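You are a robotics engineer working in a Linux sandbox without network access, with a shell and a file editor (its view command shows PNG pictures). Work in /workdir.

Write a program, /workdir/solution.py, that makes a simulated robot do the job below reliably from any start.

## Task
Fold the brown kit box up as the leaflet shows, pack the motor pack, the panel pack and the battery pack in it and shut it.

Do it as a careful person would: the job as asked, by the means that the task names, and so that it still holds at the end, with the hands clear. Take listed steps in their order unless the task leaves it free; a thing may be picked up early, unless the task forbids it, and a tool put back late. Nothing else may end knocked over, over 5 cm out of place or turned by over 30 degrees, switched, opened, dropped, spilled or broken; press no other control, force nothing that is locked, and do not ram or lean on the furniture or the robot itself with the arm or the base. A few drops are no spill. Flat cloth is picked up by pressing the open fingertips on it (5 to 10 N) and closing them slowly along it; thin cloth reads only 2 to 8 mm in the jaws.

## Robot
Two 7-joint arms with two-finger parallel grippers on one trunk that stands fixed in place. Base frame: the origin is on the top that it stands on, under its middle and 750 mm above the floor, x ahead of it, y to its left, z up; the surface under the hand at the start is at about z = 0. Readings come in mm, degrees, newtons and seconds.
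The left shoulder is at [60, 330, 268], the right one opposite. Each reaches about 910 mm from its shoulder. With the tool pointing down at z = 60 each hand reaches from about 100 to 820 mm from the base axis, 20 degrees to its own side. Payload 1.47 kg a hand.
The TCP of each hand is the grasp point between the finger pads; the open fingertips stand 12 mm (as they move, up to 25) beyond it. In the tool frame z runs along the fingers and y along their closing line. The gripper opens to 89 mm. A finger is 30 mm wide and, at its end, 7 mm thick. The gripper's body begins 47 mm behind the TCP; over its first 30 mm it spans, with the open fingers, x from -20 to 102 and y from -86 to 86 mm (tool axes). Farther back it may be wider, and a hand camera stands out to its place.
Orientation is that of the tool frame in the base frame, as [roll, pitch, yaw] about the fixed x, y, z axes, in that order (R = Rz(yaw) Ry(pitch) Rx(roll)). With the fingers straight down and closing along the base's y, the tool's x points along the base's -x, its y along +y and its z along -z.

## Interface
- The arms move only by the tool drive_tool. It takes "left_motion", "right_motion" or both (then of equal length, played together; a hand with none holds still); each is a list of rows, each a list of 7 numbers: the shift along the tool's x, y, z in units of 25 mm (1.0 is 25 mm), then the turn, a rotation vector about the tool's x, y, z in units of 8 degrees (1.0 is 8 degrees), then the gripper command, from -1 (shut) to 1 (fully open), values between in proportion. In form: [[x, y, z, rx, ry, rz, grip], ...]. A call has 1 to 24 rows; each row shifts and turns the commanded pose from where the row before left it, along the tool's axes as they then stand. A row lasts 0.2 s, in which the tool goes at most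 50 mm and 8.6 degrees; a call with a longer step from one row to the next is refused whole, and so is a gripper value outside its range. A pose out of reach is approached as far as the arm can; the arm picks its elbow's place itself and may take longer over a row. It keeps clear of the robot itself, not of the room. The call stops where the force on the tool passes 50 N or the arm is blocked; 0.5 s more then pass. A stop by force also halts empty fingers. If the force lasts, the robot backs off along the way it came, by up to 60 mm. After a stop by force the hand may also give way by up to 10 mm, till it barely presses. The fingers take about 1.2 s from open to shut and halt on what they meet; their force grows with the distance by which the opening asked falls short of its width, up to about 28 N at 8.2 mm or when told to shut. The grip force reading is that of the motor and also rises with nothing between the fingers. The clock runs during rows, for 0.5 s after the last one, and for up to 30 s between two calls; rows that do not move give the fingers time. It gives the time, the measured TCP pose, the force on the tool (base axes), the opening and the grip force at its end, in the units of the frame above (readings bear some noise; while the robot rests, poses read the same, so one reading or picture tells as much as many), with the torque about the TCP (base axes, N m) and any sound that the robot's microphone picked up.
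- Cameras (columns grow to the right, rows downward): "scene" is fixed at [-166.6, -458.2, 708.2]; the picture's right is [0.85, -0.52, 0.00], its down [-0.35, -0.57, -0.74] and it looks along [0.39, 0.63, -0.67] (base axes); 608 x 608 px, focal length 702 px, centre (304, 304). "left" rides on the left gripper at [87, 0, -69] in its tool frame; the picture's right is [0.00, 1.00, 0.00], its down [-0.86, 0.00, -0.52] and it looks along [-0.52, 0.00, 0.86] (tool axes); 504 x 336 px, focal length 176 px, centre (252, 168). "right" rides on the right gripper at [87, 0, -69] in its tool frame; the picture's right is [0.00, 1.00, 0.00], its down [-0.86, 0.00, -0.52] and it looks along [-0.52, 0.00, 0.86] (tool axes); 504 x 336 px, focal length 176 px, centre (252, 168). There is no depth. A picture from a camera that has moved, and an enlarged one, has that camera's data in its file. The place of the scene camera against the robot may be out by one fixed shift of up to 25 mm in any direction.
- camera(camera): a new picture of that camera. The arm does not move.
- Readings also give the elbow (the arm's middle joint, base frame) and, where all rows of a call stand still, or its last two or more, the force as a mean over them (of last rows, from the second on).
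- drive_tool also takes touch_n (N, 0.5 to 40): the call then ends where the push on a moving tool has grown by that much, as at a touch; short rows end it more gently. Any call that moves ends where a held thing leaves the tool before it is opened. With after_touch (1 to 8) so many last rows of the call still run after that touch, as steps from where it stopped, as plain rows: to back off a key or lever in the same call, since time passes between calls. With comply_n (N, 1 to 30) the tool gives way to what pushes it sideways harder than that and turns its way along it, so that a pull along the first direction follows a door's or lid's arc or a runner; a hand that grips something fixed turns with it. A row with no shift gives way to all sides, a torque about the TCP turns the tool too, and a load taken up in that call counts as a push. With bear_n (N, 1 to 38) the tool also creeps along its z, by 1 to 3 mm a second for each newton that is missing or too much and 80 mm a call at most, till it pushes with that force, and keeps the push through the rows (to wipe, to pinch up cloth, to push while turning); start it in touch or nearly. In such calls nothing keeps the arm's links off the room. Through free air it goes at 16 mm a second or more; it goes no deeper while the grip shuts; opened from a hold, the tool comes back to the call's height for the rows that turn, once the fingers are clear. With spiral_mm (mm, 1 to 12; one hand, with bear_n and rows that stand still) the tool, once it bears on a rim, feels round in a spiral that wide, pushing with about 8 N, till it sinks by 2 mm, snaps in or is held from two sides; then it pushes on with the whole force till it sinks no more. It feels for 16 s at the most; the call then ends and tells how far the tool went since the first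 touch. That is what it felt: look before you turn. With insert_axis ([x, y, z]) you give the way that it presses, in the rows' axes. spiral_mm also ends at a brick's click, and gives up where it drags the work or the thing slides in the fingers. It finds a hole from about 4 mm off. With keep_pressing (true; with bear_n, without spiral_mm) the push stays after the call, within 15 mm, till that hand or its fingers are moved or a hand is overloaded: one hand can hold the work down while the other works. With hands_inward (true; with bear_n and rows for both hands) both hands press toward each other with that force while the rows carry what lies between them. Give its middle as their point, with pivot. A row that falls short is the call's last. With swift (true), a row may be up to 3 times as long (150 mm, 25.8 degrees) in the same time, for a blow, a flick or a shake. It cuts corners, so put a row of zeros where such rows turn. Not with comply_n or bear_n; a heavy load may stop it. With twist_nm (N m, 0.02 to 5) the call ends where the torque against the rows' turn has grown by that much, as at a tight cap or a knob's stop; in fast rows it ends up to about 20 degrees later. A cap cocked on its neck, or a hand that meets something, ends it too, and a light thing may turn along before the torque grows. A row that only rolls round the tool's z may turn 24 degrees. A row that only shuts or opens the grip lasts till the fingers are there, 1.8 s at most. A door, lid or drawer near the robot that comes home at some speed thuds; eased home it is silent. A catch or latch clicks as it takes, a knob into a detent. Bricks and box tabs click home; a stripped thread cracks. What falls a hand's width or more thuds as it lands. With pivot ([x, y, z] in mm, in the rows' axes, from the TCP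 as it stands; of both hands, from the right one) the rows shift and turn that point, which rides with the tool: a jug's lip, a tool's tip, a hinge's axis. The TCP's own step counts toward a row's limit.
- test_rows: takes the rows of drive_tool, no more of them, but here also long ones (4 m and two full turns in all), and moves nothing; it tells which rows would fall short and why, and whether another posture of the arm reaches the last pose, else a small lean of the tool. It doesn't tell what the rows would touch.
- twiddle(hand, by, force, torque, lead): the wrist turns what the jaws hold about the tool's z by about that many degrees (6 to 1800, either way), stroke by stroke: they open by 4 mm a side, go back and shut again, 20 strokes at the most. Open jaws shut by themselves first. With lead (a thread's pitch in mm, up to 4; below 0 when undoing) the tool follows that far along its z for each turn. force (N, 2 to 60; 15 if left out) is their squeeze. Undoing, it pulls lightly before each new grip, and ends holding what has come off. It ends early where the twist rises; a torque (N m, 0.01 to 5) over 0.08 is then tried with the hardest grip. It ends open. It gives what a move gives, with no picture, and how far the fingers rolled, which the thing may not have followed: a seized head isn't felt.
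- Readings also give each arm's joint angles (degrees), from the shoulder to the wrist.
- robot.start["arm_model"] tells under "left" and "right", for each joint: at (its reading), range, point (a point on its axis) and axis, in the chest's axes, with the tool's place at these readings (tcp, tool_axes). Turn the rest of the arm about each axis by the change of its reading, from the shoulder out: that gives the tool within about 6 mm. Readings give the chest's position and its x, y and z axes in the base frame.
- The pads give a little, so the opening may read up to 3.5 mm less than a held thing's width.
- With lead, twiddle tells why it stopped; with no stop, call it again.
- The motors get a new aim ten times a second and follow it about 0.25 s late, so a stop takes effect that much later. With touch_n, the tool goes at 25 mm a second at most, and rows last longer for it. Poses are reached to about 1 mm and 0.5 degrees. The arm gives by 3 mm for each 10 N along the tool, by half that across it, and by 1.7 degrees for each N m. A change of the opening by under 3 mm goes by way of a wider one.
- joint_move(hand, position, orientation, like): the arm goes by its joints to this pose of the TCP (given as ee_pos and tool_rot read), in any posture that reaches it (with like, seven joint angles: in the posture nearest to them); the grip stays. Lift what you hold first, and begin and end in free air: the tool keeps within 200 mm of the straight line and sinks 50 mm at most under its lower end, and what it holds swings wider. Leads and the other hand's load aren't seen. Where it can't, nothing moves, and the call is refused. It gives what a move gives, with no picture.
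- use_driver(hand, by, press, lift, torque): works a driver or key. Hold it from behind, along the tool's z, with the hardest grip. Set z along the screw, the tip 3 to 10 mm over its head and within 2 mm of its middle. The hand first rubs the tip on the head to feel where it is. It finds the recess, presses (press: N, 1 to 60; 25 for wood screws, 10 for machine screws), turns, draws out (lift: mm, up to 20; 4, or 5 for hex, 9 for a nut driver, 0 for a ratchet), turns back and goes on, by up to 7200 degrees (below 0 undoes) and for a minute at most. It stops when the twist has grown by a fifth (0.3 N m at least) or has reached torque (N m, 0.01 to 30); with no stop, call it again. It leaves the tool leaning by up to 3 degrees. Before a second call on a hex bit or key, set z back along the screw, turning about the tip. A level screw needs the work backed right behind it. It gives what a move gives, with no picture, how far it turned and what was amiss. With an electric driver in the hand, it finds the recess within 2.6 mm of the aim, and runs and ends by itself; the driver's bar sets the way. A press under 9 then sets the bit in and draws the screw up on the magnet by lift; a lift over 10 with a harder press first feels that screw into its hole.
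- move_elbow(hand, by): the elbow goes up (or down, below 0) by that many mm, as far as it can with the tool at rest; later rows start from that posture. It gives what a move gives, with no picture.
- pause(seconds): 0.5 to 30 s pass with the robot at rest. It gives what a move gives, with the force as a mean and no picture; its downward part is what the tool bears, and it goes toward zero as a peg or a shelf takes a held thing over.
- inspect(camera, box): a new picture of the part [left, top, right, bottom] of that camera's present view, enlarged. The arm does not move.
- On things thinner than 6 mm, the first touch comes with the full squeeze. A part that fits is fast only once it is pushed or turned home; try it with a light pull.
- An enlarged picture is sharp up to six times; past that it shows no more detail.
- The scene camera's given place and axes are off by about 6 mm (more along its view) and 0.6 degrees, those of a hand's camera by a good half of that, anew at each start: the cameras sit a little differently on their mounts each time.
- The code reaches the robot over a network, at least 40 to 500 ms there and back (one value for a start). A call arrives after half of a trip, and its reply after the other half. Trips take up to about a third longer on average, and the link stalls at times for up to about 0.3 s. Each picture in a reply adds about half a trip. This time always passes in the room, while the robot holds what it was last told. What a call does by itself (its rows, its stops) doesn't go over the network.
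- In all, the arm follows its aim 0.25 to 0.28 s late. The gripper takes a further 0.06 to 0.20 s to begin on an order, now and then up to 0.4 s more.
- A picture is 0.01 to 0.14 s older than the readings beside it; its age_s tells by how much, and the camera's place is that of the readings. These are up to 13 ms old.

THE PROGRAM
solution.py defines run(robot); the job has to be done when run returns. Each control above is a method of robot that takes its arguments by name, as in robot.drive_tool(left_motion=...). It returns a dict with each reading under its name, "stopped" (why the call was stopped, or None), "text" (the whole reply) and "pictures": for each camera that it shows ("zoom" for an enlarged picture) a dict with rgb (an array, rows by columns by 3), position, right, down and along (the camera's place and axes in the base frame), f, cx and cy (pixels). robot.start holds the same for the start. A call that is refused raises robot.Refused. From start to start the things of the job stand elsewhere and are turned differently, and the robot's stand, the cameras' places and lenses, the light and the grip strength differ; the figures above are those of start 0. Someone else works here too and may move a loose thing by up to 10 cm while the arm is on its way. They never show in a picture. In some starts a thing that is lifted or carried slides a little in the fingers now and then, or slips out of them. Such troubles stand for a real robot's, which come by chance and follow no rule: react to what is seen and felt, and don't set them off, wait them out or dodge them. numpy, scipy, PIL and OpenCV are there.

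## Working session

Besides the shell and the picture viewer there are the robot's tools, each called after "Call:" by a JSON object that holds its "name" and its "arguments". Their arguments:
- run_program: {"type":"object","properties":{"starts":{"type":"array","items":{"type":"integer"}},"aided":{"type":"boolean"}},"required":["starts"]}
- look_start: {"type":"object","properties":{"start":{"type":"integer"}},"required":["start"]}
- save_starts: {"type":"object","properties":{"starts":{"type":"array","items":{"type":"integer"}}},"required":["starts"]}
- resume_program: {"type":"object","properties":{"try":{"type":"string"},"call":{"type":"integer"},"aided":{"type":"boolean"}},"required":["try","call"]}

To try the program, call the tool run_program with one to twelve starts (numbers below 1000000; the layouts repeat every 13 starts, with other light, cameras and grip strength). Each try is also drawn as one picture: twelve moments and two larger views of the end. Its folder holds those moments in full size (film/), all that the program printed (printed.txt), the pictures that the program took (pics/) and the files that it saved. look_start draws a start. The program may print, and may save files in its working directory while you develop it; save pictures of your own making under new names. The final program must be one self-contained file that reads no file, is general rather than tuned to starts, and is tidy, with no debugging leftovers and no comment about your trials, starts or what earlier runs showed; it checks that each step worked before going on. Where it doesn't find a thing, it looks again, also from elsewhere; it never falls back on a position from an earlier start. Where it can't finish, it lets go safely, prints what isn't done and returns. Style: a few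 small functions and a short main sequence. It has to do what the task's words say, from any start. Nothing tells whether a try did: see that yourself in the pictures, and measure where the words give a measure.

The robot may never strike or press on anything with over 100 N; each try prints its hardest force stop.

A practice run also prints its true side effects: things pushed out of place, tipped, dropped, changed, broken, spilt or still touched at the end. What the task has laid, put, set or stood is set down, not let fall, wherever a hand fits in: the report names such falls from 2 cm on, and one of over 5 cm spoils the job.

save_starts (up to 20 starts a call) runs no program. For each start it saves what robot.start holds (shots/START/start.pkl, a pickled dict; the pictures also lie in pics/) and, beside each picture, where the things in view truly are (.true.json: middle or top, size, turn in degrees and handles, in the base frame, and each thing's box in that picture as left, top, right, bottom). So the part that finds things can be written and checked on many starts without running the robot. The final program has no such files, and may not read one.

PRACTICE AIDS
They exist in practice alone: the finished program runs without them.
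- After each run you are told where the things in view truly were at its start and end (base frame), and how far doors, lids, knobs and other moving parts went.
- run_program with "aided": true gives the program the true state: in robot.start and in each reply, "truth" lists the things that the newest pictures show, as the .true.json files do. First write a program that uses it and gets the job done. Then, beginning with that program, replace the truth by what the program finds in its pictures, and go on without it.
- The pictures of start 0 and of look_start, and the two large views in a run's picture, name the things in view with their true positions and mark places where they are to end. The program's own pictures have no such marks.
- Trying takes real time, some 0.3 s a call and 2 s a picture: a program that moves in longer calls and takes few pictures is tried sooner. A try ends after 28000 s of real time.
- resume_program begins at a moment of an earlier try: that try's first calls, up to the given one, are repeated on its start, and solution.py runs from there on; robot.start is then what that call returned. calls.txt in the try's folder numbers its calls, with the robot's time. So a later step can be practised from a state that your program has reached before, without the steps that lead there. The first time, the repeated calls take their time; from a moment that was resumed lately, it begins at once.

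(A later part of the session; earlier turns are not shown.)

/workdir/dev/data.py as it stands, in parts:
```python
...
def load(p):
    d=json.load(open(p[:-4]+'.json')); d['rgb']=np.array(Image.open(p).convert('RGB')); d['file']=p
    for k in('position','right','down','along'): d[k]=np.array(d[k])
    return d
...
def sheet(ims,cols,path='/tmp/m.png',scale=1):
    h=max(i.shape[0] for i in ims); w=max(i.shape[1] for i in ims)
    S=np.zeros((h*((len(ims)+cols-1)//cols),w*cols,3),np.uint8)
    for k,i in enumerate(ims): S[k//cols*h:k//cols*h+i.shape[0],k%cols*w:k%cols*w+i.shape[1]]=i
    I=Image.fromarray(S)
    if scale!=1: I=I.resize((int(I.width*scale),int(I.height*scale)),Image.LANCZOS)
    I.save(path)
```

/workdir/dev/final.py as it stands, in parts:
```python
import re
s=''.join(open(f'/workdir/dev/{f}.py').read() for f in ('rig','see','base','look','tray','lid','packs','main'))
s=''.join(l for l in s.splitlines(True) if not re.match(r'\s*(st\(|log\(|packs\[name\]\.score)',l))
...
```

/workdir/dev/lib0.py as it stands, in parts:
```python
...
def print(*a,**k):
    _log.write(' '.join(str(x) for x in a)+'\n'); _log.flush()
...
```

```bash
cd /workdir; cat solution.py | sed -n 460,900p
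```

```text
def arm_base(rig, hand):
    return rig.frame.axes.T @ (vec(60, 330 if rig.side[hand] == 'left' else -330, 0) - rig.frame.origin)


def route(rig, hand, pose):
    """Poses that swing round the arm's base to a pose, and never turn the camera past that base."""
    base, ahead = arm_base(rig, hand), azimuth(rig.frame.axes.T @ X)

    def polar(p, r, _):
        bearing = wrap(azimuth(p - base) - ahead) + ahead
        camera = wrap(azimuth(r[:, 0] - r[:, 2] * r[2, 0] / r[2, 2]) - bearing) + bearing
        return vec(bearing, np.hypot(*(p - base)[:2]), p[2], camera, *np.degrees(np.arctan(r[:2, 2] / r[2, 2])))
    a, b = polar(*rig.goal(hand)), polar(*pose)
    n = int(max(abs(b - a)[[0, 3]]) // 25) + 1
    return [(base + vec(r * cos(bearing), r * sin(bearing), z), tool(X, lean_x, lean_y, camera), pose[2])
            for bearing, r, z, camera, lean_x, lean_y in np.linspace(a, b, n + 1)[1:]]


def travel(rig, hand, pose):
    rig.move(**{hand: route(rig, hand, pose)})


def fly(rig, pose):
    """Takes F to a pose; on the way it keeps off the trunk, and close to its own base when it passes that."""
    here = jaws(rig.goal('F'), pose[2])
    x, y, z = on_bench(rig, np.array([here[0], pose[0]])).T
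    if y.min() < -340 < y.max():
        rig.move(F=[up(here, max(0, 160 - z[0]))])
        travel(rig, 'F', jaws(bench(rig, (280, -330, 150), tool(X)), pose[2]))
        travel(rig, 'F', up(pose, max(0, 140 - z[1])))
    elif y.min() < -90 < y.max() and x.min() < 120:
        travel(rig, 'F', jaws(bench(rig, (150, -90, z.max() - 20), tool(X, spin=45)), pose[2]))
    travel(rig, 'F', pose)


def approach(rig, hand, pose, clear=60, then=()):
    """Sets the jaws, goes over the pose and comes straight down on it."""
    here = jaws(rig.goal(hand), pose[2])
    rig.move(**{hand: [here, *route(rig, hand, up(pose, max(clear, here[0][2] - pose[0][2]))), pose, *then]})


def hover(rig, hand, pose, height):
    """Stops over a pose, to see that the box has stayed where it was."""
    approach(rig, hand, up(pose, height), 0)
    look(rig)


def lean_on(rig, hand, way, force, stiffness):
    """Pushes that way till the push is that hard."""
    for _ in range(7):
        push = -rig.force(hand) @ way
        if push > force - 1.5:
            return
        step = max(1, (force - push) / stiffness)
        rig.press(hand, way * step)
        stiffness = np.clip((-rig.force(hand) @ way - push) / step, 2.2, 6)
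    if -rig.force(hand) @ way < force / 2:
        raise Failed('the card gives way')


def hold(rig, hand, point, axes, force=23, against=0 * Z):
    """Presses the card down with the shut fingertips, braced against a coming push."""
    pose = at_tip(vec(*point), axes, 0)
    hover(rig, hand, pose, 62)
    rig.move(**{hand: [up(pose, 13)]})
    if rig.move(options={'touch_n': 3}, **{hand: [up(pose, -6)]}):
        raise Failed('there is nothing to hold down')
    for _ in range(7):
        wrong = rig.force(hand) - force * (Z + 0.3 * against)
        if abs(wrong).max() < 2.5:
            break
        rig.press(hand, wrong / vec(2.8, 2.8, 4.5))


def let_go(rig, hand, height=90):
    """Takes the load off without dragging the card, and rises."""
    here = jaws(rig.pose(hand), rig.goal(hand)[2])
    rig.move(**{hand: [here, up(here, 3), up(here, 25), up(here, height)]})


def pinch(rig, hand, point, axes, opening=50, clear=70, layers=1):
    """Grips a standing panel from above."""
    pose = at_tip(vec(*point), axes, 0)
    hover(rig, hand, jaws(pose, opening), clear)
    rig.move(**{hand: [jaws(pose, opening), pose, pose, pose]})
    check_card(rig, hand, layers)


def check_card(rig, hand, layers=1):
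    if not 3 * layers - 2 < rig.pose(hand)[2] < 3 * layers + 5:
        raise Failed('the jaws missed the card')


def unpinch(rig, hand, opening=40, height=80):
    pose = jaws(rig.goal(hand), opening)
    rig.move(**{hand: [pose, pose, up(pose, height)]})


def go_home(rig):
    """N out of the way; F over the box, where its camera sees all of it."""
    homes = {'N': (bench(rig, PARK, tool(X), WIDE), PARK_JOINTS),
             'F': (bench(rig, (np.clip(rig.frame.origin[0], 130, 190), 70, 220), tool(Y, 0, -18), WIDE), LOOK_JOINTS)}
    if (rig.frame.axes @ (rig.goal('F')[0] - rig.goal('N')[0]))[0] > 30:
        rig.move(F=[up(rig.goal('F'), max(0, 160 - rig.goal('F')[0][2]))])
        make_room(rig)
    for hand, (home, joints) in homes.items():
        here = rig.goal(hand)
        if np.linalg.norm(here[0] - home[0]) > 20 or abs(here[1] - home[1]).max() > 0.2:
            here = up(here, max(0, home[0][2] - 100 - here[0][2]))
            rig.move(**{hand: [here]})
            if hand == 'F':
                fly(rig, home)
            else:
                travel(rig, hand, home)
        if abs(rig.joints(hand) - joints).max() > 30:
            rig.swing(hand, home, joints)


def make_room(rig):
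    fly(rig, bench(rig, (275, -230, 230), tool(X), WIDE))


def back_off(rig):
    """Eases off whatever the hands hold or press, and lifts them clear."""
    rig.carrying = False
    for hand in 'NF':
        here = rig.pose(hand)
        if here[0][2] < 200:
            loose = jaws(here, min(WIDE, here[2] + 12))
            for pose in (loose, shifted(loose, -20 * here[1][:, 2]), shifted(loose, -80 * here[1][:, 2])):
                with suppress(Failed):
                    rig.move(step=10, **{hand: [pose, pose]})


class Panel:
    """A panel that lies flat; the pad of the outer finger lifts it by its free edge."""

    def __init__(self, rig, hand, name, hinge, out, length, camera, lean=(0, 0)):
        self.rig, self.hand, self.hinge, self.out, self.length = rig, hand, hinge, out, length
        self.angle, self.high, self.off = rig.angle[name], 0, 0
        self.axes = lambda outward: tool(camera, *(outward * out[:2] + lean))

    def go(self, *poses, **more):
        self.rig.move(**{self.hand: list(poses)}, **more)

    def point(self, angle, r):
        return self.hinge + self.out * (r * cos(angle) + 1.5 * sin(angle)) + Z * (r * sin(angle) - 1.5 * cos(angle))

    def edge(self, angle, inward=0, down=0, opening=45):
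        return at_tip(self.point(angle, self.length) - self.out * inward - Z * down, self.axes(5), opening, self.out)

    def face(self, angle, opening=24):
        return at_tip(self.point(angle, self.length - 11), self.axes(15), opening, self.out)

    def catch(self):
        """Presses the pad against the edge, just over the table. Gives how far it aims past the edge; 0 if there is none."""
        rig, hand, edge = self.rig, self.hand, self.edge
        corner = 15 * abs(self.axes(5)[2, 0])
        approach(rig, hand, edge(0, -8, -corner - 8), 50, [edge(0, -8, -corner - 3), edge(0, -8, 2 - corner)])
        self.high = max(rig.pose(hand)[0][2] - edge(0)[0][2], corner - 0.4)
        for down in (0, 1):
            self.go(edge(0, -8, down - self.high), edge(0, 7, down - self.high), step=4)
            if rig.force(hand) @ self.out > 2.5 + down:
                lean_on(rig, hand, -self.out, 14.5, 2.2)
                self.settle(0, 1.5)
                return (edge(0)[0] - rig.goal(hand)[0]) @ self.out
            self.go(edge(0, 5, -self.high - 5), edge(0, -8, -self.high - 5))
        return 0

    def settle(self, angle, give):
        """Corrects the crease's place by where the pad has met the edge."""
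        self.off = (self.edge(angle)[0] - self.rig.pose(self.hand)[0]) @ self.out - give
        self.hinge = self.hinge - self.out * self.off

    def crack(self, past):
        """Lifts the edge by friction till the crease gives and the panel stays off the table."""
        edge, high = self.edge, self.high
        for angles in (range(6, 31, 6), (36, 42)):
            self.go(*[edge(a, past, -high) for a in angles])
            if self.rig.force(self.hand) @ self.out < 4:
                raise Failed('the edge slipped off the pad')
            if (edge(angles[-1])[0] - self.rig.pose(self.hand)[0]) @ self.out > 1:
                break
        self.settle(angles[-1], 3)
        self.go(edge(angles[-1], -2), edge(15, -4, -high), edge(10, -5, -high), edge(10, -5, min(7, self.length * sin(10)) - high))

    def fold(self, top=162, force=0):
        """Folds it well past upright, since it springs back about half the way."""
        if self.angle > 25:
            approach(self.rig, self.hand, self.edge(12, -3, 3, 80))
        elif past := self.catch():
            self.crack(past)
        self.go(*[self.edge(a, 2.5, np.interp(a, [12, 30, 50, 80], [7 - self.high, 7, 7, 11]), 45 if a < 55 else 34) for a in np.arange(12, 81, 6)],
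                *[self.face(a) for a in [*range(90, top, 8), top, top]])
        if force:
            lean_on(self.rig, self.hand, -Z, force, 2.6)
        self.go(*[self.face(a) for a in range(top - 12, 70, -12)], self.face(70, 40), up(self.face(70, 40), 1.4 * self.length))


def fold_ear(rig, hand, side, end, axes, start=None, z=14):
    """Sweeps an ear round till it lies along its side wall; axes gives the tool's axes at an angle."""
    def at(angle, off=0):
        along, normal = vec(-side * sin(angle), end * cos(angle), 0), vec(side * cos(angle), end * sin(angle), 0)
        return poke(vec(side * 98, end * 68.2, z) + along * np.interp(angle, [20, 60], [30, 38]) + normal * (1.5 + off),
                    normal, axes(angle))
    start = start or [at(0, 18)]
    approach(rig, hand, start[0], 55)
    rig.move(step=10, **{hand: [*start, at(0)]})
    rig.move(**{hand: [at(a) for a in [*range(10, 61, 10), *range(72, 150, 12), 152, 152]]})
    rig.move(**{hand: [*[at(a) for a in range(135, 55, -15)], up(at(60), 55)]})


# ---- Looking ----

def snap(rig, hand):
    side = rig.side[hand]
    picture = rig.robot.camera(camera=side)['pictures'][side]
    if side not in rig.cameras:
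        rig.cameras[side] = Camera(picture)
    return View(rig.cameras[side], picture)


def recognise(rig, views, frames, expected):
    """Finds the box, starting from these places, and measures the expected creases. False if it is not there."""
    for view in views:
        view.ignore(rig.clutter)
    frame, angle = fit_box(views, *search_box(views, frames, rig.angle, expected))
    shown = np.concatenate([view.label[view.covered(faces(frame, angle))] for view in views])
    if (shown > 0).sum() < 3000 + 8 * (shown < 0).sum():
        return False
    rig.frame = frame
    rig.angle.update({name: angle[name] for name in expected})
    return True


def look(rig, expected=None):
    """Checks in the middle of a step that the box is still where it was."""
    frame, angle = rig.frame, dict(rig.angle)
    found = recognise(rig, [snap(rig, hand) for hand in 'NF'], [frame], expected or {})
    if not found or np.linalg.norm(rig.frame.origin - frame.origin) > 15 or abs(rig.frame.yaw - frame.yaw) > 6:
        rig.frame, rig.angle = frame, angle
        raise Failed('the box is not where it was')


def look_round(rig, expected=None):
    """Takes the hands home and finds the box, if need be from further places."""
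    if not attempt(rig, go_home):
        go_home(rig)
    old = rig.frame
    frames = [Frame(*(old.origin + way * 70)[:2], old.yaw, old.mirror) for way in (0 * X, X, -X, Y, -Y)]
    views, expected = [snap(rig, hand) for hand in 'NF'], expected or {}
    if {**rig.angle, **expected}['back wall'] > 18:
        expected = {name: expected.get(name, rig.angle[name]) for name in ('back wall', 'lid', 'flap')}
        travel(rig, 'F', bench(rig, (235, 20, 220), tool(X), WIDE))
        views.append(snap(rig, 'F'))
        go_home(rig)
    if recognise(rig, views, frames, expected):
        return
    for point, spin in (((200, 0, 280), 70), ((250, -150, 280), 30)):
        travel(rig, 'F', bench(rig, point, tool(X, spin=spin), WIDE))
        views.append(snap(rig, 'F'))
        if recognise(rig, views, frames, {**rig.angle, **expected}):
            return go_home(rig)
    raise Failed('the box is not to be seen')


def find_blank(rig):
    """Finds the flat blank; the hand at its lid's end is N from here on."""
    rig.move(**{hand: [up(rig.goal(hand), max(1, 350 - rig.goal(hand)[0][2]))] for hand in 'NF'})
    views, frames = [], [Frame(150, y, yaw) for y in (0, -200, 200) for yaw in range(0, 360, 60)]
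    for spin in (0, 30, -30):
        for hand, mirror in (('N', 1), ('F', -1)):
            rig.swing(hand, Frame(mirror=mirror).out(at_tip(vec(*PARK), tool(X, spin=spin), WIDE)), PARK_JOINTS)
        views += [snap(rig, hand) for hand in 'NF']
        if recognise(rig, views, frames, {}):
            mirror = 1 if cos(rig.frame.yaw) > 0 else -1
            rig.frame = Frame(*rig.frame.origin[:2], wrap(rig.frame.yaw + 90 - 90 * mirror), mirror)
            rig.side = dict(zip('NF', ('left', 'right')[::mirror]))
            return look_round(rig)
    raise Failed('the blank is not to be seen')


def survey(rig):
    """Shows each hand camera the blank from three sides: that tells how it sits, and what else is brown."""
    views = [snap(rig, hand) for hand in 'NF']
    for hand, point, spins in (('F', (190, 30, 170), (90, 10, -70)), ('N', (250, 210, 190), (70, -10, -90))):
        for spin in spins:
            travel(rig, hand, bench(rig, point, tool(X, spin=spin), WIDE))
            views.append(snap(rig, hand))
        make_room(rig)
    look(rig)
    rig.frame, _ = fit_box(views, rig.frame, rig.angle, rig.cameras.values())
    corners = faces(rig.frame, rig.angle)
    rig.clutter = GRID[np.any([view.where((view.label > 0) & ~grown(view.covered(corners), 8)) for view in views], 0)]


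def find_packs(rig, names=PACKS):
    """Those of these packs that F's camera sees now, in the box's frame; each may lie flat, on its side or on end."""
    view, packs = snap(rig, 'F'), {}
    floor = view.covered(faces(rig.frame, rig.angle)[:1])
    for name in names:
        size, coloured, _ = PACKS[name]
        found = [(score - doubt, pack) for patch, on_table in patches(view, coloured)
                 for doubt, order in ((0, [0, 1, 2]), (0.08, [0, 2, 1]), (0.12, [1, 2, 0]))
                 for score, pack in [fit_pack(view, patch, 3 if floor[patch].mean() > 0.5 else 0 if on_table else 8, vec(*size)[order])]]
        score, pack = max(found, key=lambda entry: entry[0], default=(0, None))
        if score > 0.55:
            packs[name] = Pack(rig.frame.axes.T @ (pack.bottom - rig.frame.origin), azimuth(rig.frame.axes.T @ pack.axes[:, 0]), pack.size)
    return packs


def search_pack(rig, name):
    pack = find_packs(rig, [name]).get(name)
    for point, spin in (((250, -170, 220), 20), ((210, -520, 220), -50), ((280, -330, 260), 0), ((170, 40, 260), 60)):
        if pack is None:
            fly(rig, bench(rig, point, tool(X, spin=spin), WIDE))
            pack = find_packs(rig, [name]).get(name)
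    if pack is None:
        raise Failed(f'the {name} is not to be seen')
    return pack


def free_place(rig):
    """A spot in front of F's base with bare table round it."""
    fly(rig, bench(rig, (290, -300, 260), tool(X), WIDE))
    view = snap(rig, 'F')
    taken = GRID[~view.where(view.label < 0)] * (1, rig.frame.mirror, 0)
    points = [vec(60, -330, 0) + turn(Z, bearing) @ X * r for bearing in range(-35, 50, 3) for r in (196, 215, 235, 250)]
    point = max(points, key=lambda point: np.linalg.norm(taken - point, axis=1).min())
    if np.linalg.norm(taken - point, axis=1).min() < 42:
        raise Failed('there is no room to set a pack aside')
    return bench(rig, point, tool(X))[0] * (1, 1, 0)


# ---- Folding the tray ----

# where the box lies (x, y, turn) so that both hands reach what is to be folded
FLAT, TRAY, EARS, LID, PACKING = (108, 146, 0), (188, 148, 7), (185, 58, 0), (162, -20, 0), (186, 56, -2)
ROLLED = {'front wall': 89, 'wall top': 87, 'inner wall': 92, 'far side': 90, 'near side': 90, 'far front ear': 90, 'near front ear': 90}
SHUT = {'back wall': 89, 'lid': 92, 'flap': 86}
BACK = vec(0, 71.7, 1.5)         # on the crease between floor and back wall


def drag_blank(rig, way):
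    """Slides the flat blank with a finger on its floor."""
    far = np.linalg.norm(way)
    way = way / far * min(1.15 * far + 3, 190)
    point = np.clip(bench(rig, (135, 60, 0), tool(X))[0] - way, (-70, -50, 3), (70, 50, 3))
    hold(rig, 'F', point, tool(Y, 0, 14 * max(0, unit(way)[1])), 10)
    here, askew = rig.goal('F'), np.clip(wrap(rig.frame.yaw) * rig.frame.mirror, -far / 6, far / 6)
    rig.move(step=6, F=[shifted(about(here, point, Z, -askew), way)])
    let_go(rig, 'F', 60)


def carry(rig, to):
    """Slides the box by a wall; toward the packs' board its front is lifted on the way."""
    hand, tilt = 'F', 6 * (to == LID)
    if rig.angle['near side'] < 45:
        pinch(rig, hand, (96.3, 0, 14), tool(Y), 60)
    elif rig.angle['back wall'] > 18:
        pinch(rig, hand, (20, -68, 32), tool(X), 36, layers=3)
    else:
        hand = 'N'
        make_room(rig)
        pinch(rig, hand, (96.3, 38, 14), tool(-Y), 34)
    here, new = rig.goal(hand), spot(rig, *to)
    raised = about(here, BACK, X, -tilt)
    rig.move(step=15, **{hand: [raised, rig.frame.into(new.out(raised)), rig.frame.into(new.out(here))]})
    rig.frame, rig.angle['floor'] = new, tilt / 4
    unpinch(rig, hand, 36, 90)


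def bring(rig, place):
    """Gets the box to the place where the next step has room."""
    for _ in range(6):
        there = spot(rig, *place)
        way = rig.frame.axes.T @ (there.origin - rig.frame.origin)
        flat = rig.angle['far side'] < 45
        if np.linalg.norm(way) < (13 if place == FLAT else 9) and (place == FLAT or abs(wrap(there.yaw - rig.frame.yaw)) < 5):
            return
        if flat:
            attempt(rig, drag_blank, way)
        else:
            attempt(rig, carry, place)
        look_round(rig)
    raise Failed('the box does not slide to its place')


def check_side(rig, side):
    look(rig, {side + ' side': 74, side + ' front ear': -11, side + ' back ear': -11})
    if rig.angle[side + ' side'] < 55:
        raise Failed(f'the {side} side does not stand')


def far_side(rig):
    """N holds the floor down; F folds the far side up and turns its front ear in."""
    yaw = wrap(rig.frame.yaw) * rig.frame.mirror
    point, axes, _ = bench(rig, (44, 112, 120), tool(-X, -6, -10, min(yaw, 0)))
    travel(rig, 'F', bench(rig, (250, 0, 180), tool(Y), 45))
    rig.swing('N', bench(rig, (330, 330, 330), tool(-Y)), [0, -20, 0, 120, 0, 70, -90])
    rig.move(N=[bench(rig, (220, 170, 226), tool(-X, spin=45)), (point, axes, 0)])
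    hold(rig, 'N', (*(point + axes[:, 2] * tip_length(0))[:2], 3), axes, against=-X)
    if rig.angle['far side'] < 55:
        Panel(rig, 'F', 'far side', vec(96.3, -10, 1.5), X, 48.7, Y).fold()
        check_side(rig, 'far')
    fold_ear(rig, 'F', 1, -1, lambda a: tool(Y, 8), [at_tip(vec(139, -110, 14), tool(Y, 8), 0)])
    let_go(rig, 'N', 120)
    rig.move(F=[bench(rig, (250, 0, 180), tool(Y), 45)])
    rig.move(N=[bench(rig, (220, 170, 226), tool(-X, spin=45)), bench(rig, (330, 330, 330), tool(-Y))])


def near_side(rig):
    """The same for the near side."""
    make_room(rig)
    hold(rig, 'N', (55, 5, 3), tool(X, 10, spin=20), against=X)
    travel(rig, 'F', at_tip(vec(-30, -150, 130), tool(Y), 45))
    rig.move(F=[at_tip(vec(-90, -40, 120), tool(Y), 45)])
    if rig.angle['near side'] < 55:
        Panel(rig, 'F', 'near side', vec(-96.3, -5, 1.5), -X, 48.7, Y).fold()
        check_side(rig, 'near')
    fold_ear(rig, 'F', -1, -1, lambda a: tool(Y, np.interp(a, [60, 110], [-12, 6]), np.interp(a, [25, 45, 65, 80], [20, 10, 2, 0])),
             [at_tip(vec(*p), tool(Y, -12, 20), 0) for p in ((-130, -75, 45), (-122, -78, 14), (-114, -100, 14))])
    let_go(rig, 'N')


def front_wall(rig):
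    """F curls the inner wall up, grips it and raises the front wall by it, which then springs half way back."""
    travel(rig, 'F', at_tip(vec(55, -160, 120), tool(-X), 45))
    hold(rig, 'N', (66, 42, 3), tool(X, 8), against=Y)
    inner = Panel(rig, 'F', 'inner wall', vec(55, -126.3, 1.5), -Y, 48.7, -X)
    past = inner.catch()

    def edge(angle, r, wall=0):
        slope = lambda a: vec(0, -cos(a), sin(a))
        return vec(55, inner.off - 71.5, 1.5) + 47.8 * slope(wall) + 7 * slope((angle + wall) / 2) + r * slope(angle)

    def pad(angle, r, down=0, opening=45):
        return at_tip(edge(angle, r) - Z * down, tool(-X, 0, -5), opening, -Y)
```

```bash
cd /workdir; cat solution.py | sed -n 900,1330p
```

```text
    def grip(wall, opening=0):
        return jaws(at_tip(edge(90, 24, wall), tool(-X), 0), opening)
    if past:
        rig.move(F=[pad(a, 48.7 - past * np.interp(a, [20, 65], [1, .55]), 1.5) for a in (5, 12, 22, 33, 44, 55, 66)])
        rig.move(F=[pad(50, 56), pad(30, 56), pad(0, 56, -2)])
    rig.move(F=[pad(a, 47.5, np.interp(a, [50, 80], [9, 16]), np.interp(a, [50, 80], [45, 20])) for a in np.arange(14, 91, 7.6)])
    rig.move(F=[grip(0)] * 3)
    check_card(rig, 'F')
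    rig.move(F=[grip(a) for a in range(8, 89, 8)])
    rig.move(F=[grip(75), grip(60), grip(60, 40), shifted(grip(60, 40), vec(0, -15, 70))])
    let_go(rig, 'N')


def roll_wall(rig):
    """F pushes the front wall upright, draws the near side in and holds the wall's top down while N locks the tabs."""
    if rig.clicks and rig.angle['front wall'] > 78:
        return
    travel(rig, 'F', at_tip(vec(-36, -150, 160), tool(Y), 0))
    pinch(rig, 'N', (96.3, 35, 14), tool(Y))

    def go(*steps, step=10):
        rig.move(step=step, F=[at_tip(vec(-36, y - 15, z), tool(Y, lean), opening, X) for y, z, opening, lean in steps])
    go((-165, 130, 0, 0), (-165, 55, 0, 0), step=40)
    go((-110, 58, 0, 0), (-80, 64, 0, 0), (-62, 65, 20, 0), step=12)
    go(*[(-60, 64, 89, 0)] * 3, (-59, 62, 89, -16))
    go((-58, 61, 80, -17), (-58, 60, 72, -18), (-58, 59, 65, -18))
    go((-55, 56, 64, -16), (-52, 52, 63, -13), (-51, 48, 63, -11), step=2)
    unpinch(rig, 'N', 30, 70)
    lock_tabs(rig)
    unpinch(rig, 'N', 30, 80)
    rig.move(F=[up(rig.goal('F'), 14)])
    unpinch(rig, 'F', 89, 70)


def lock_tabs(rig):
    """N rolls the inner wall over the ears and squeezes it to the front wall; F presses till both tabs have clicked."""
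    def astride(y, z, gap=2):
        return at_tip(vec(55, y, z), tool(X), y + 73 + gap, Y)

    def on_wall(angle, r, gap=2):
        return astride(-65 + r * sin(angle) - 1.5 * cos(angle), 50 + r * cos(angle) + 1.5 * sin(angle), gap)
    travel(rig, 'N', up(on_wall(80, 38, 10), 70))
    rig.angle.update(ROLLED)
    look(rig, {'wall top': 40, 'inner wall': 46})
    lean_on(rig, 'F', -Z, 24, 2.6)
    pressing = rig.goal('F')
    for _ in range(3):
        approach(rig, 'N', on_wall(80, 38, 10), 50)
        rig.move(step=5, N=[on_wall(a, r) for a, r in ((100, 38), (115, 38), (130, 38), (140, 39))])
        rig.move(step=3, N=[astride(-40, 14), astride(-40, 5.5), *[astride(-46, 5.5, 0)] * 2])
        eased = jaws(up(rig.pose('F'), 3), pressing[2])
        rig.move(F=[eased])
        rig.move(step=3, N=[astride(-54, 6.5, 0), astride(-62, 8, 0)])
        if rig.pose('N')[2] < 34:
            break
        rig.move(F=[pressing])   # the inner wall's edge has caught on the pad
        unpinch(rig, 'N', 70, 50)
    pose, rig.clicks = rig.goal('N'), 0
    for loose in (9.5, 8, 11, 6.5, 9.5, 8, 5):
        rig.move(N=[jaws(pose, 0), *[jaws(up(pose, 2), 0)] * 3])
        home = rig.pose('N')[2] < 12
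        rig.move(N=[*[jaws(up(pose, 2), loose)] * 3, jaws(pose, loose)])
        if not home:
            continue
        lean_on(rig, 'F', -Z, 28, 2.6)
        if rig.clicks >= 2:
            return
        rig.move(F=[eased])
    raise Failed('the tabs do not click')


def squeeze_ear(rig, hand, side, axes):
    """Pinches a back ear flat against its side wall, so that it stays turned in."""
    def at(angle, opening):
        point = vec(side * (96.3 - 38 * sin(angle) + 1.5 * cos(angle)), 83.2 + 38 * cos(angle) + 1.5 * sin(angle), 14)
        return at_tip(point, axes, opening, -side * X)
    arc = [at(55, 44), at(75, 44), at(95, 44), at(115, 42), at(135, 34), at(155, 23)]
    shut = at_tip(vec(side * 94, 46, 14), axes, 0)
    approach(rig, hand, arc[0], 55)
    rig.move(step=10, **{hand: [*arc, shut, shut, shut]})
    check_card(rig, hand, 2)
    rig.angle['far back ear' if side > 0 else 'near back ear'] = 92
    rig.move(step=10, **{hand: [jaws(shut, 23), *arc[::-1], up(arc[0], 60)]})


def back_ears(rig):
    """Each hand turns one back ear in while the other keeps the box in place."""
    hold(rig, 'F', (-50, -25, 3), tool(Y, 0, -5), 15)
    fold_ear(rig, 'N', 1, 1, lambda a: tool(-Y), z=16)
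    squeeze_ear(rig, 'N', 1, tool(-Y))
    pinch(rig, 'N', (96.3, 38, 14), tool(-Y), 34)
    let_go(rig, 'F', 110)
    fold_ear(rig, 'F', -1, 1, lambda a: tool(Y, 0, np.interp(a, [30, 80], [-12, 0])), z=16)
    squeeze_ear(rig, 'F', -1, tool(Y, 0, -8))
    unpinch(rig, 'N', 34, 90)


# ---- Creasing and shutting the lid ----

def near_wing(rig):
    """N holds the lid down and F folds the near wing up."""
    make_room(rig)
    hold(rig, 'N', (60, 186, 3), tool(X, 8), against=X)
    travel(rig, 'F', at_tip(vec(-50, 0, 130), tool(Y, 0, -15), 45))
    rig.move(F=[at_tip(vec(*point), tool(Y, 0, -15), 45) for point in ((-90, 110, 100), (-115, 150, 60))])
    Panel(rig, 'F', 'near wing', vec(-92, 188, 1.5), -X, 40, Y, (0, -15)).fold(178, 10)
    rig.move(F=[shifted(rig.goal('F'), vec(0, -60, 20))])
    let_go(rig, 'N')


def far_wing(rig):
    """F holds the lid down and N folds the far wing up."""
    hold(rig, 'F', (-55, 186, 3), tool(-X, -5), against=-X)
    Panel(rig, 'N', 'far wing', vec(92, 190, 1.5), X, 40, -Y).fold(178, 10)
    let_go(rig, 'F')


def fold_flap(rig):
    """F holds the lid down and N creases its flap."""
    hold(rig, 'F', (40, 132, 3), tool(X, 0, -8), against=-Y)
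    Panel(rig, 'N', 'flap', vec(58, 252.6, 1.5), Y, 39.9, X, (12, 0)).fold(108)
    let_go(rig, 'F')


def slope(angle):
    return vec(0, cos(angle), sin(angle))


def lid_point(angle, r, off=1.5):
    """A point on the lid's outer face; the back wall takes the first 90 degrees."""
    return BACK + 48.2 * slope(min(angle, 90)) + r * slope(angle) + off * slope(angle - 90) + X * 50


def back_wall(rig):
    """Lifts the lid by its flap till the back wall stands against the ears, and lets it spring back."""
    def at(angle):
        grip = about(at_tip(vec(58, 252.6, 14), tool(X, 12), 0), vec(0, 252.6, 1.5), X, max(0, angle - 54))
        return shifted(grip, 180.9 * (slope(angle) - Y) + Z * np.clip(angle - first, 0, 8))
    first = int(max(0, rig.angle['back wall'] + 0.73 * rig.angle['lid']))
    if first > 24:
        return
    hold(rig, 'F', (-40, -25, 3), tool(X, 0, -5), 15)
    pinch(rig, 'N', vec(58, 71.7, 14) + 180.9 * slope(first), tool(X, 12), 70, 60)
    rig.move(step=20, N=[at(a) for a in [*range(first + 5, 96, 5), *[96] * 8]])
    rig.move(N=[at(a) for a in range(92, 35, -8)])
    unpinch(rig, 'N', 50, 60)
    let_go(rig, 'F')


def behind_lid(angle):
    """N's shut fingers behind the lid's free edge."""
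    down = np.interp(angle, [30, 45, 90], [9, 12, 34])
    return at_tip(lid_point(angle, 132.7) - Z * down, tool(X, np.interp(angle, [50, 80], [12, 4])), 0, -Y, 7)


def on_lid(angle, r=50):
    """N's shut fingers on the lid, at r from its crease."""
    lean = min(22, angle - 90, max(0, 178 - angle))
    deep = np.interp(angle, [150, 165], [0, 1.5])
    return at_tip(lid_point(angle, r, 1.5 - deep), tool(X, 6, lean), 0, -Y, 7)


def on_flap(angle, flap, r):
    """F's shut fingers on the flap, at r from its crease."""
    point = lid_point(angle, 132.7, 0) + r * slope(angle + flap) + 1.5 * slope(angle + flap - 90)
    return at_tip(point - 5 * X, tool(-X, 0, -23), 0, Y, 7)


def swing_lid(rig):
    """N swings the lid over till its wings are in the box. F, leaning clear of the flap, stops the box sliding."""
    brace = poke(vec(48, -73, 26), -Y, tool(-X, 20, -45))
    hover(rig, 'F', shifted(brace, -10 * Y), 70)
    rig.move(F=[shifted(brace, -10 * Y), brace])
    if rig.angle['lid'] < 30:
        first = int(np.clip(rig.angle['back wall'] - 6, 15, 30))
        approach(rig, 'N', shifted(behind_lid(first), Y * 20), 70)
        rig.move(step=15, N=[behind_lid(a) for a in [*range(first, 90, 6), 90]])
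        rig.move(step=15, N=[on_lid(a, np.interp(a, [90, 114], [98, 50])) for a in range(96, 145, 4)])
    else:                        # a creased lid gives way before the back wall does, unless it is pushed low down
        approach(rig, 'N', at_tip(vec(50, 200, 57), tool(X, 12), 0), 150)
        rig.move(step=8, N=[on_lid(140, 15)])
        rig.move(step=6, N=[on_lid(144)])
    rig.angle.update({'back wall': 51, 'lid': 42})
    rig.move(F=[shifted(brace, -18 * Y), shifted(on_flap(154, 30, 23), vec(0, -45, 8))])


def tuck_flap(rig):
    """F turns the flap in behind the front wall while N lowers the lid. F slides toward the
    crease as it pushes: that lifts the lid against N, whose friction keeps the box in place."""
    rig.move(step=10, N=[on_lid(149), on_lid(154)])
    rig.move(F=[up(on_flap(154, 25, 33), 6)])
    for angle, flap, r in ((154, 55, 32), (154, 80, 28), (155, 106, 23), (160, 108, 23), (164, 105, 23), (167, 99, 23)):
        rig.move(step=6, N=[on_lid(angle)], F=[on_flap(angle, flap, r)])
    rig.move(step=15, F=[shifted(rig.goal('F'), vec(0, y, z)) for y, z in ((-12, 4), (-45, 35))])


def shut_lid(rig):
    """Swings the lid over, tucks its flap in and presses it home."""
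    swing_lid(rig)
    tuck_flap(rig)
    rig.move(step=3, N=[on_lid(172), on_lid(178)])
    let_go(rig, 'N')


# ---- Packing ----

OVER_BOX = at_tip(vec(-45, 0, 120), tool(X), WIDE)     # from here no wall hides the floor from F's camera


def in_box(point):
    return abs(point[0]) < 96 and abs(point[1]) < 72


def wrist_radius(rig, pose):
    """How far F's wrist stands from the axis of its base; it cannot come nearer than about 205."""
    return np.hypot(*(pose[0] - 226 * pose[1][:, 2] - arm_base(rig, 'F'))[:2])


def grip_for(rig, pack):
    """The pose that grips a pack across its y, leaning so far that the wrist stays clear of the arm's base."""
    along = pack.axes[:, 0] * np.sign(pack.axes[:, 0] @ (pack.bottom - arm_base(rig, 'F')))
    poses = [at_tip(pack.bottom + Z * max(4 + 15 * sin(lean), pack.size[2] - 15), turn(Z, azimuth(along)) @ tool(X, lean), pack.size[1])
             for lean in range(0, 27, 2)]
    return next((pose for pose in poses if wrist_radius(rig, pose) > 235), poses[-1])


def holds(pack, first=0):
    """The pack as the jaws may hold it: across its width (0) or its length (1), in the middle or off it."""
    return [Pack(pack.bottom + turn(Z, pack.yaw + 90 * way) @ X * off, pack.yaw + 90 * way, pack.size[[way, 1 - way, 2]])
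            for way in (first, 1 - first) for off in (0, 6, -6, 12, -12)]


def in_reach(rig, blocks):
    """These holds, with those that are out of reach last."""
    return sorted(blocks, key=lambda block: wrist_radius(rig, grip_for(rig, block)) < 208)


def room(pack, around, spare):
    """How far the pack stays from the points around it, and how far fingers that are `spare` mm wider than it."""
    x, y, z = ((around - pack.bottom) @ pack.axes).T
    over_tips = z - max(4, pack.size[2] - 15)
    reach = min(WIDE, pack.size[1] + spare) / 2 + np.interp(over_tips, [5, 9, 38, 45, 60], [7, 14.5, 14.5, 18, 32])
    return (np.max([abs(x) - pack.size[0] / 2, abs(y) - pack.size[1] / 2, 99 * (z < 4) - 50], 0).min(),
            np.max([abs(x) - 15, abs(y) - reach, 99 * (over_tips < 0) - 50], 0).min())


def choose_hold(blocks, around):
    """The first hold that the fingers have room for, and by how much the jaws can be wider; by 0 if there is none."""
    return next(((block, spare) for spares in ((26, 18, 12), (8, 5)) for block in blocks for spare in spares
                 if room(block, around, spare)[1] > spare / 16), (blocks[0], 0))


def close_look(rig, name):
    """Stops over a pack till it is seen to lie still. Gives it, and points on the edges of the box and the other packs."""
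    pack, height = search_pack(rig, name), 100
    for _ in range(7):
        fly(rig, OVER_BOX if in_box(pack.bottom) else jaws(up(grip_for(rig, in_reach(rig, holds(pack))[0]), height), WIDE))
        others = find_packs(rig)
        before, pack = pack, others.pop(name, None) or search_pack(rig, name)
        moved = np.linalg.norm(pack.bottom - before.bottom)
        if moved < 6 and height < 100:
            shapes = [faces(Frame(), rig.angle), *[other.faces for other in others.values()]]
            return pack, np.concatenate([np.linspace(corners, np.roll(corners, 1, 1), 30).reshape(-1, 3) for corners in shapes])
        height = 62 if moved < 30 else 100
    raise Failed(f'it is not clear where the {name} lies')


def nudge(rig, pack, around):
    """Slides a pack, by the fingertips on its top, to where it can be gripped; one that stands tall topples."""
    def merit(way):
        half, whole = [Pack(pack.bottom + way * part, pack.yaw, pack.size) for part in (0.5, 1)]
        return (2 * min(room(half, around, 0)[0], room(whole, around, 0)[0], 0) - np.linalg.norm(way) / 10
                + min(4, max(room(block, around, 22)[1] for block in holds(whole))))
    bearings = (90, 270) if pack.size[2] > TALL else (0, 180) if pack.size[2] > pack.size[1] else range(0, 360, 30)
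    way = max((turn(Z, a) @ pack.axes[:, 0] * far for a in bearings for far in ((40,) if pack.size[2] > TALL else (15, 25, 35))), key=merit)
    top = at_tip(pack.bottom + Z * pack.size[2], grip_for(rig, in_reach(rig, holds(pack))[0])[1], 0)
    rig.move(F=[jaws(rig.goal('F'), 0)] * 4)
    fly(rig, up(top, 55))
    if not rig.move(options={'touch_n': 2}, F=[up(top, 4 - pack.size[2])]):
        rig.move(step=4, options={'bear_n': 6}, F=[shifted(rig.goal('F'), way)])
    let_go(rig, 'F', 100)


def pick_up(rig, pack, spare):
    """Grips a pack from jaws that are `spare` mm wider than it, as deep as they get. Gives that pose."""
    pose = jaws(grip_for(rig, pack), min(WIDE, pack.size[1] + spare))
    rig.move(F=[jaws(rig.goal('F'), pose[2])] * 2)
    fly(rig, up(pose, 62))
    if not rig.move(options={'touch_n': 4}, F=[pose]):
        rig.move(F=[up(rig.goal('F'), 6)])
    held = jaws(rig.goal('F'), 0)
    rig.move(F=[held] * 3)
    if abs(rig.pose('F')[2] - pack.size[1]) > 5:
        raise Failed('the jaws missed the pack')
    rig.carrying = True
    rig.move(F=[up(held, 68)])
    return held


def set_down(rig, pose):
    """Lowers the pack that F holds till it touches, and lets it go."""
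    rig.move(options={'touch_n': 5}, F=[up(pose, -40)])
    if rig.pose('F')[2] < 10:
        raise Failed('the pack has slipped')
    rig.carrying = False
    unpinch(rig, 'F', min(WIDE, rig.pose('F')[2] + 8), 110)


def transfer(rig, pack, spare, place):
    """Takes a pack to its place in the box (back again, if the box has moved); with no place, to a free spot."""
    place = free_place(rig) if place is None else place
    held = pick_up(rig, pack, spare)
    there = shifted(about(held, pack.bottom, Z, -azimuth(held[1][:, 0])), place - pack.bottom)
    while wrist_radius(rig, there) < 222:
        there = about(there, place, Y, 2)
    try:
        fly(rig, up(there, 68))
        if in_box(place):
            look(rig)
    except Failed:
        if rig.pose('F')[2] > pack.size[1] - 5:
            fly(rig, up(held, 68))
            set_down(rig, held)
        raise
    set_down(rig, there)


def move_pack(rig, name, place=None):
    """Takes a pack to its place; one that is in the box already or can only be gripped askew is set aside instead.
    It is shifted first if it stands tall, has no room beside it or was missed both ways where it lies."""
    missed, misses = np.inf, 0
    for _ in range(10):
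        pack, around = close_look(rig, name)
        misses = (misses + 1) % 3 if np.linalg.norm(pack.bottom - missed) < 10 else 0
        block, spare = choose_hold(in_reach(rig, holds(pack, misses % 2)), around)
        square = np.array_equal(block.faces, pack.faces) and not in_box(pack.bottom)
        if not spare or pack.size[2] > TALL or misses == 2:
            missed = np.inf
            attempt(rig, nudge, pack, around)
        elif attempt(rig, transfer, block, spare, place if square else None):
            return
        else:
            missed = pack.bottom
        look_round(rig)
    raise Failed(f'the {name} is not to be gripped')


def clear_the_way(rig):
    """Sets aside any pack that lies where the box is to go for its lid."""
    def in_the_way(pack):
        corners = on_bench(rig, pack.faces.reshape(-1, 3)) - vec(*LID[:2], 0)
        return ((abs(corners[:, 0]) < 108) & (corners[:, 1] > -81)).any()
    for name in [name for name, pack in find_packs(rig).items() if in_the_way(pack)]:
        move_pack(rig, name)


def amiss(name, pack, full):
    """Whether a pack in the box is in the lid's way or, unless the box is full, in that of the next pack."""
    size, _, place = PACKS[name]
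    return ((abs(pack.faces - vec(0, 4, 0)) > (84, 59, TALL + 3)).any()
            or not full and (abs(pack.faces - vec(*place, 0))[..., :2] > vec(*size[:2]) / 2 + 8).any())


def pack_box(rig):
    """Packs them one by one, and looks into the box each time; what lies amiss comes out again."""
    for _ in range(12):
        fly(rig, OVER_BOX)
        packed = {name: pack for name, pack in find_packs(rig).items() if in_box(pack.bottom)}
        left = [name for name in PACKS if name not in packed]
        if wrong := [name for name, pack in packed.items() if amiss(name, pack, not left)]:
            move_pack(rig, wrong[-1])
        elif left:
            move_pack(rig, left[0], vec(*PACKS[left[0]][2], 3))
        else:
            return
    raise Failed('the packs do not lie right')


# ---- The job ----

def attempt(rig, action, *arguments):
    """Tries an action; where it goes wrong, the hands back off."""
    try:
        action(rig, *arguments)
        return True
    except (Failed, rig.robot.Refused) as trouble:
        print(f'{action.__name__}: {trouble}')
        back_off(rig)
        return False


# each step, where the box lies for it, the angles at which it leaves the creases and the least that will do
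STEPS = (
    (survey, FLAT, {}, {}),
    (far_side, FLAT, {'far side': 74, 'far front ear': 76, 'far back ear': -10}, {'far side': 55, 'far front ear': 55}),
    (near_side, TRAY, {'near side': 70, 'near front ear': 76, 'near back ear': -12}, {'near side': 55, 'near front ear': 55}),
    (front_wall, TRAY, {'front wall': 38, 'wall top': 8, 'inner wall': 22}, {'front wall': 20}),
    (roll_wall, TRAY, ROLLED, {'front wall': 78, 'inner wall': 70}),
    (back_ears, EARS, {'near back ear': 92, 'far back ear': 92}, {'near back ear': 75, 'far back ear': 75}),
    (clear_the_way, EARS, {}, {}),
    (near_wing, LID, {'near wing': 94}, {'near wing': 85}),
    (far_wing, LID, {'far wing': 94}, {'far wing': 85}),
    (fold_flap, LID, {'flap': 56}, {'flap': 40}),
    (back_wall, LID, {'back wall': 33, 'lid': 3, 'flap': 52}, {'back wall': 18}),
    (pack_box, PACKING, {}, {}),
    (shut_lid, PACKING, SHUT, {'back wall': 78, 'lid': 80}),
)


def achieve(rig, step, place, expected, least):
    """Does a step, and again if it goes wrong or the panels do not stand at their least angles."""
    for _ in range(4):
        bring(rig, place)
        went_well = attempt(rig, step)
        look_round(rig, expected)
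        if went_well and all(rig.angle[panel] >= angle for panel, angle in least.items()):
            return
    raise Failed(f'{step.__name__} did not work')


def run(robot):
    rig, left = Rig(robot), list(STEPS)
    try:
        find_blank(rig)
        while left:
            achieve(rig, *left[0])
            left.pop(0)
    except (Failed, robot.Refused) as trouble:
        back_off(rig)
        print(f'Stopped: {trouble}. Not done:', ', '.join(step.__name__.replace('_', ' ') for step, *_ in left))
```

```bash
cd /workdir; cat dev/data.py; cat runs/080_start143/pics/214_left.json; tail -30 runs/080_start143/calls.txt | cut -c1-200; cat runs/080_start154/printed.txt; ls runs/080_start154/film
```

```text
import json,glob,os,numpy as np
from PIL import Image
def load(p):
    d=json.load(open(p[:-4]+'.json')); d['rgb']=np.array(Image.open(p).convert('RGB')); d['file']=p
    for k in('position','right','down','along'): d[k]=np.array(d[k])
    return d
def looks(run):
    fs=[f for f in sorted(glob.glob(f'/workdir/runs/{run}/pics/*.png'),key=lambda f:int(os.path.basename(f).split('_')[0])) if not os.path.basename(f).startswith('000')]
    out=[];i=0
    for l in open(f'/workdir/runs/{run}/looks.jsonl'):
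        d=json.loads(l); P={}
        for cam,pos in d['pics'].items():
            if i>=len(fs): return out
            assert fs[i].endswith(cam+'.png'),(fs[i],cam)
            P[cam]=fs[i]; i+=1
        d['files']=P; out.append(d)
    return out
def sheet(ims,cols,path='/tmp/m.png',scale=1):
    h=max(i.shape[0] for i in ims); w=max(i.shape[1] for i in ims)
    S=np.zeros((h*((len(ims)+cols-1)//cols),w*cols,3),np.uint8)
    for k,i in enumerate(ims): S[k//cols*h:k//cols*h+i.shape[0],k%cols*w:k%cols*w+i.shape[1]]=i
    I=Image.fromarray(S)
    if scale!=1: I=I.resize((int(I.width*scale),int(I.height*scale)),Image.LANCZOS)
    I.save(path)
{"position": [270.9, 282.1, 178.5], "right": [0.994, 0.1096, 0.0006], "down": [0.0935, -0.8512, 0.5164], "along": [0.057, -0.5133, -0.8563], "f": 175.7, "cx": 252.0, "cy": 168.0, "age_s": 0.047}469 904.3 s joint_move
470 910.8 s drive_tool
471 911.1 s camera
472 911.8 s camera
473 913.6 s drive_tool
474 917.5 s drive_tool
475 922.9 s drive_tool
476 926.4 s drive_tool
477 928.4 s drive_tool
478 929.7 s drive_tool
479 930.8 s drive_tool
480 932.5 s drive_tool
481 934.1 s drive_tool
482 935.4 s drive_tool
483 936.7 s drive_tool
484 938.0 s drive_tool
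485 939.3 s drive_tool
486 941.2 s drive_tool
487 942.9 s drive_tool
488 944.8 s drive_tool
489 946.1 s drive_tool
490 948.8 s drive_tool
491 950.0 s drive_tool
492 953.5 s drive_tool
493 953.9 s camera
494 954.5 s camera
495 958.0 s drive_tool
496 958.4 s camera
497 959.7 s drive_tool
498 963.0 s drive_tool
00_0s.png
01_36s.png
02_61s.png
03_97s.png
04_142s.png
05_181s.png
06_262s.png
07_330s.png
08_466s.png
09_648s.png
10_720s.png
11_835s.png
```

```bash
cd /workdir; cat > dev/inbox.py <<'E'
import sys,glob,os,json,numpy as np,cv2
sys.path.insert(0,'/workdir/dev')
from data import *
run=sys.argv[1]
ims=[]
for d in sorted(glob.glob(f'/workdir/runs/{run}_start*'),key=lambda s:int(s.split('start')[1])):
    fs=sorted(glob.glob(d+'/pics/*.json'),key=lambda f:int(os.path.basename(f).split('_')[0]))
    last=None
    for f in fs:
        j=json.load(open(f))
        p=j['position'];a=j['along']
        if 'scene' in f: continue
        if abs(p[0]-228)<20 and abs(abs(p[1])-55)<20 and 185<p[2]<210 and a[0]<-0.45: last=f
    if last is None: print(d,'none'); continue
    im=load(last[:-5]+'.png')['rgb'][30:280,100:404].copy()
    im=cv2.resize(im,None,fx=1.3,fy=1.3,interpolation=cv2.INTER_CUBIC)
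    cv2.putText(im,d.split('start')[1]+' '+os.path.basename(last)[:-5]+' /'+os.path.basename(fs[-1]).split('_')[0],(5,20),0,.6,(255,255,0),2)
    ims.append(im)
sheet(ims,4,'/tmp/inbox.png')
E
python3 dev/inbox.py 080
```

```text
(no output)
```

View /tmp/inbox.png

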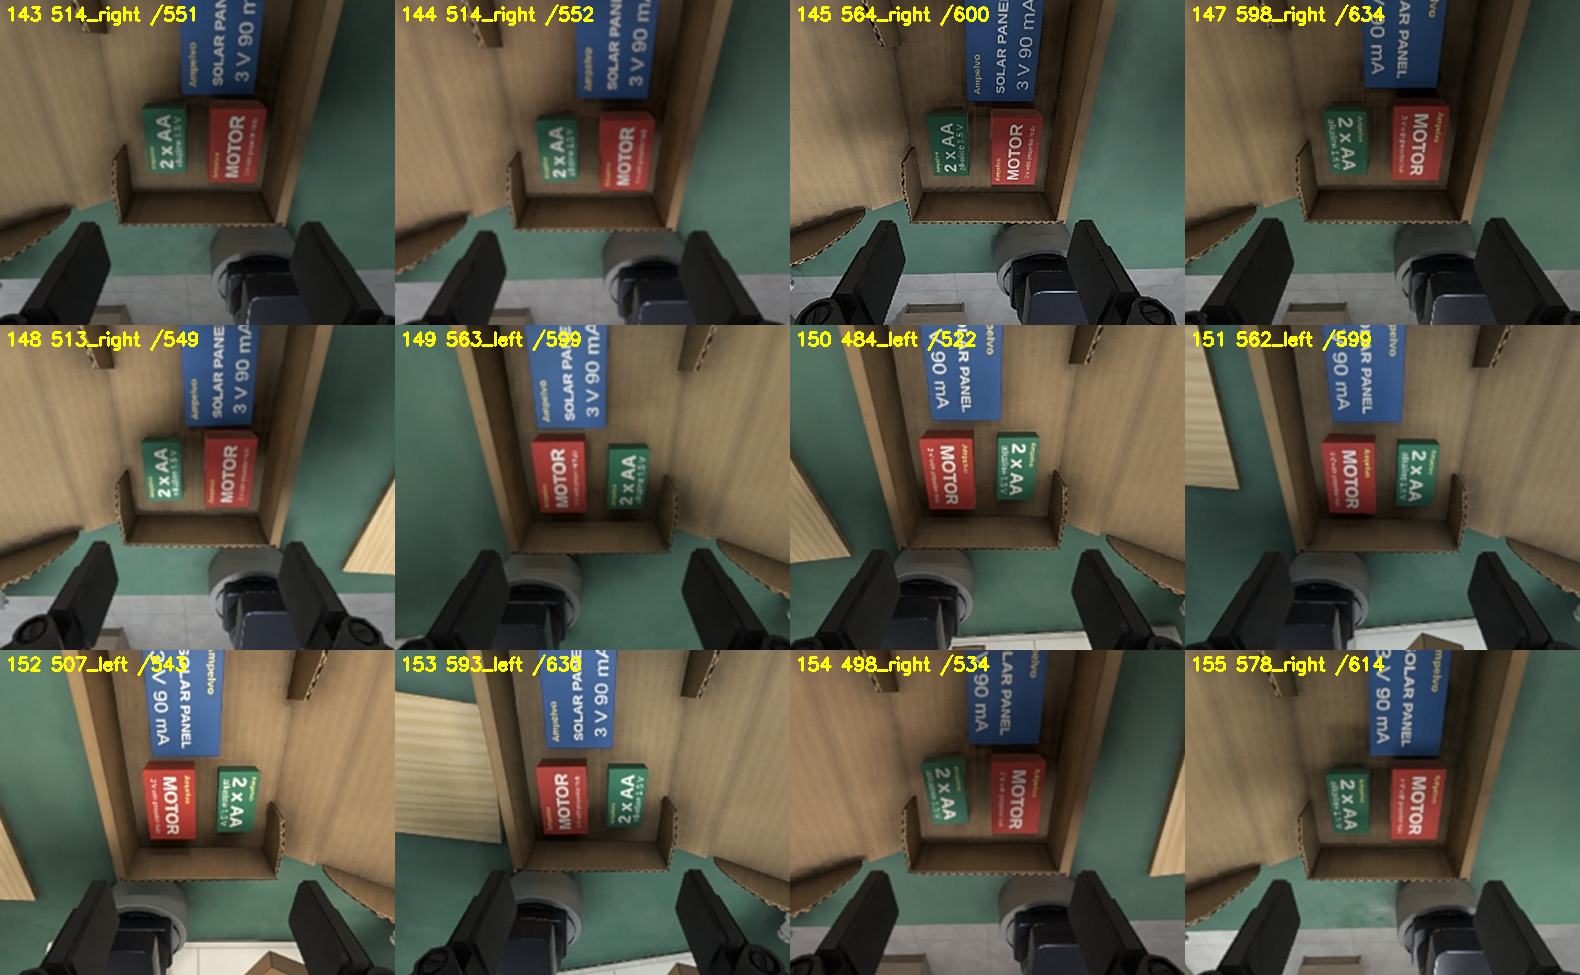

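```bash
cd /workdir; cat > dev/ends.py <<'E'
import sys,glob,os,json,numpy as np,cv2
sys.path.insert(0,'/workdir/dev')
from data import *
run=sys.argv[1]
ims=[]
for d in sorted(glob.glob(f'/workdir/runs/{run}_start*'),key=lambda s:int(s.split('start')[1])):
    fs=sorted(glob.glob(d+'/pics/*.png'),key=lambda f:int(os.path.basename(f).split('_')[0]))
    im=load(fs[-1])['rgb'][:, 40:464].copy()
    cv2.putText(im,d.split('start')[1]+' '+os.path.basename(fs[-1])[:-4],(5,20),0,.6,(255,255,0),2)
    ims.append(im)
sheet(ims,4,'/tmp/ends.png')
E
python3 dev/ends.py 080
```

```text
(no output)
```

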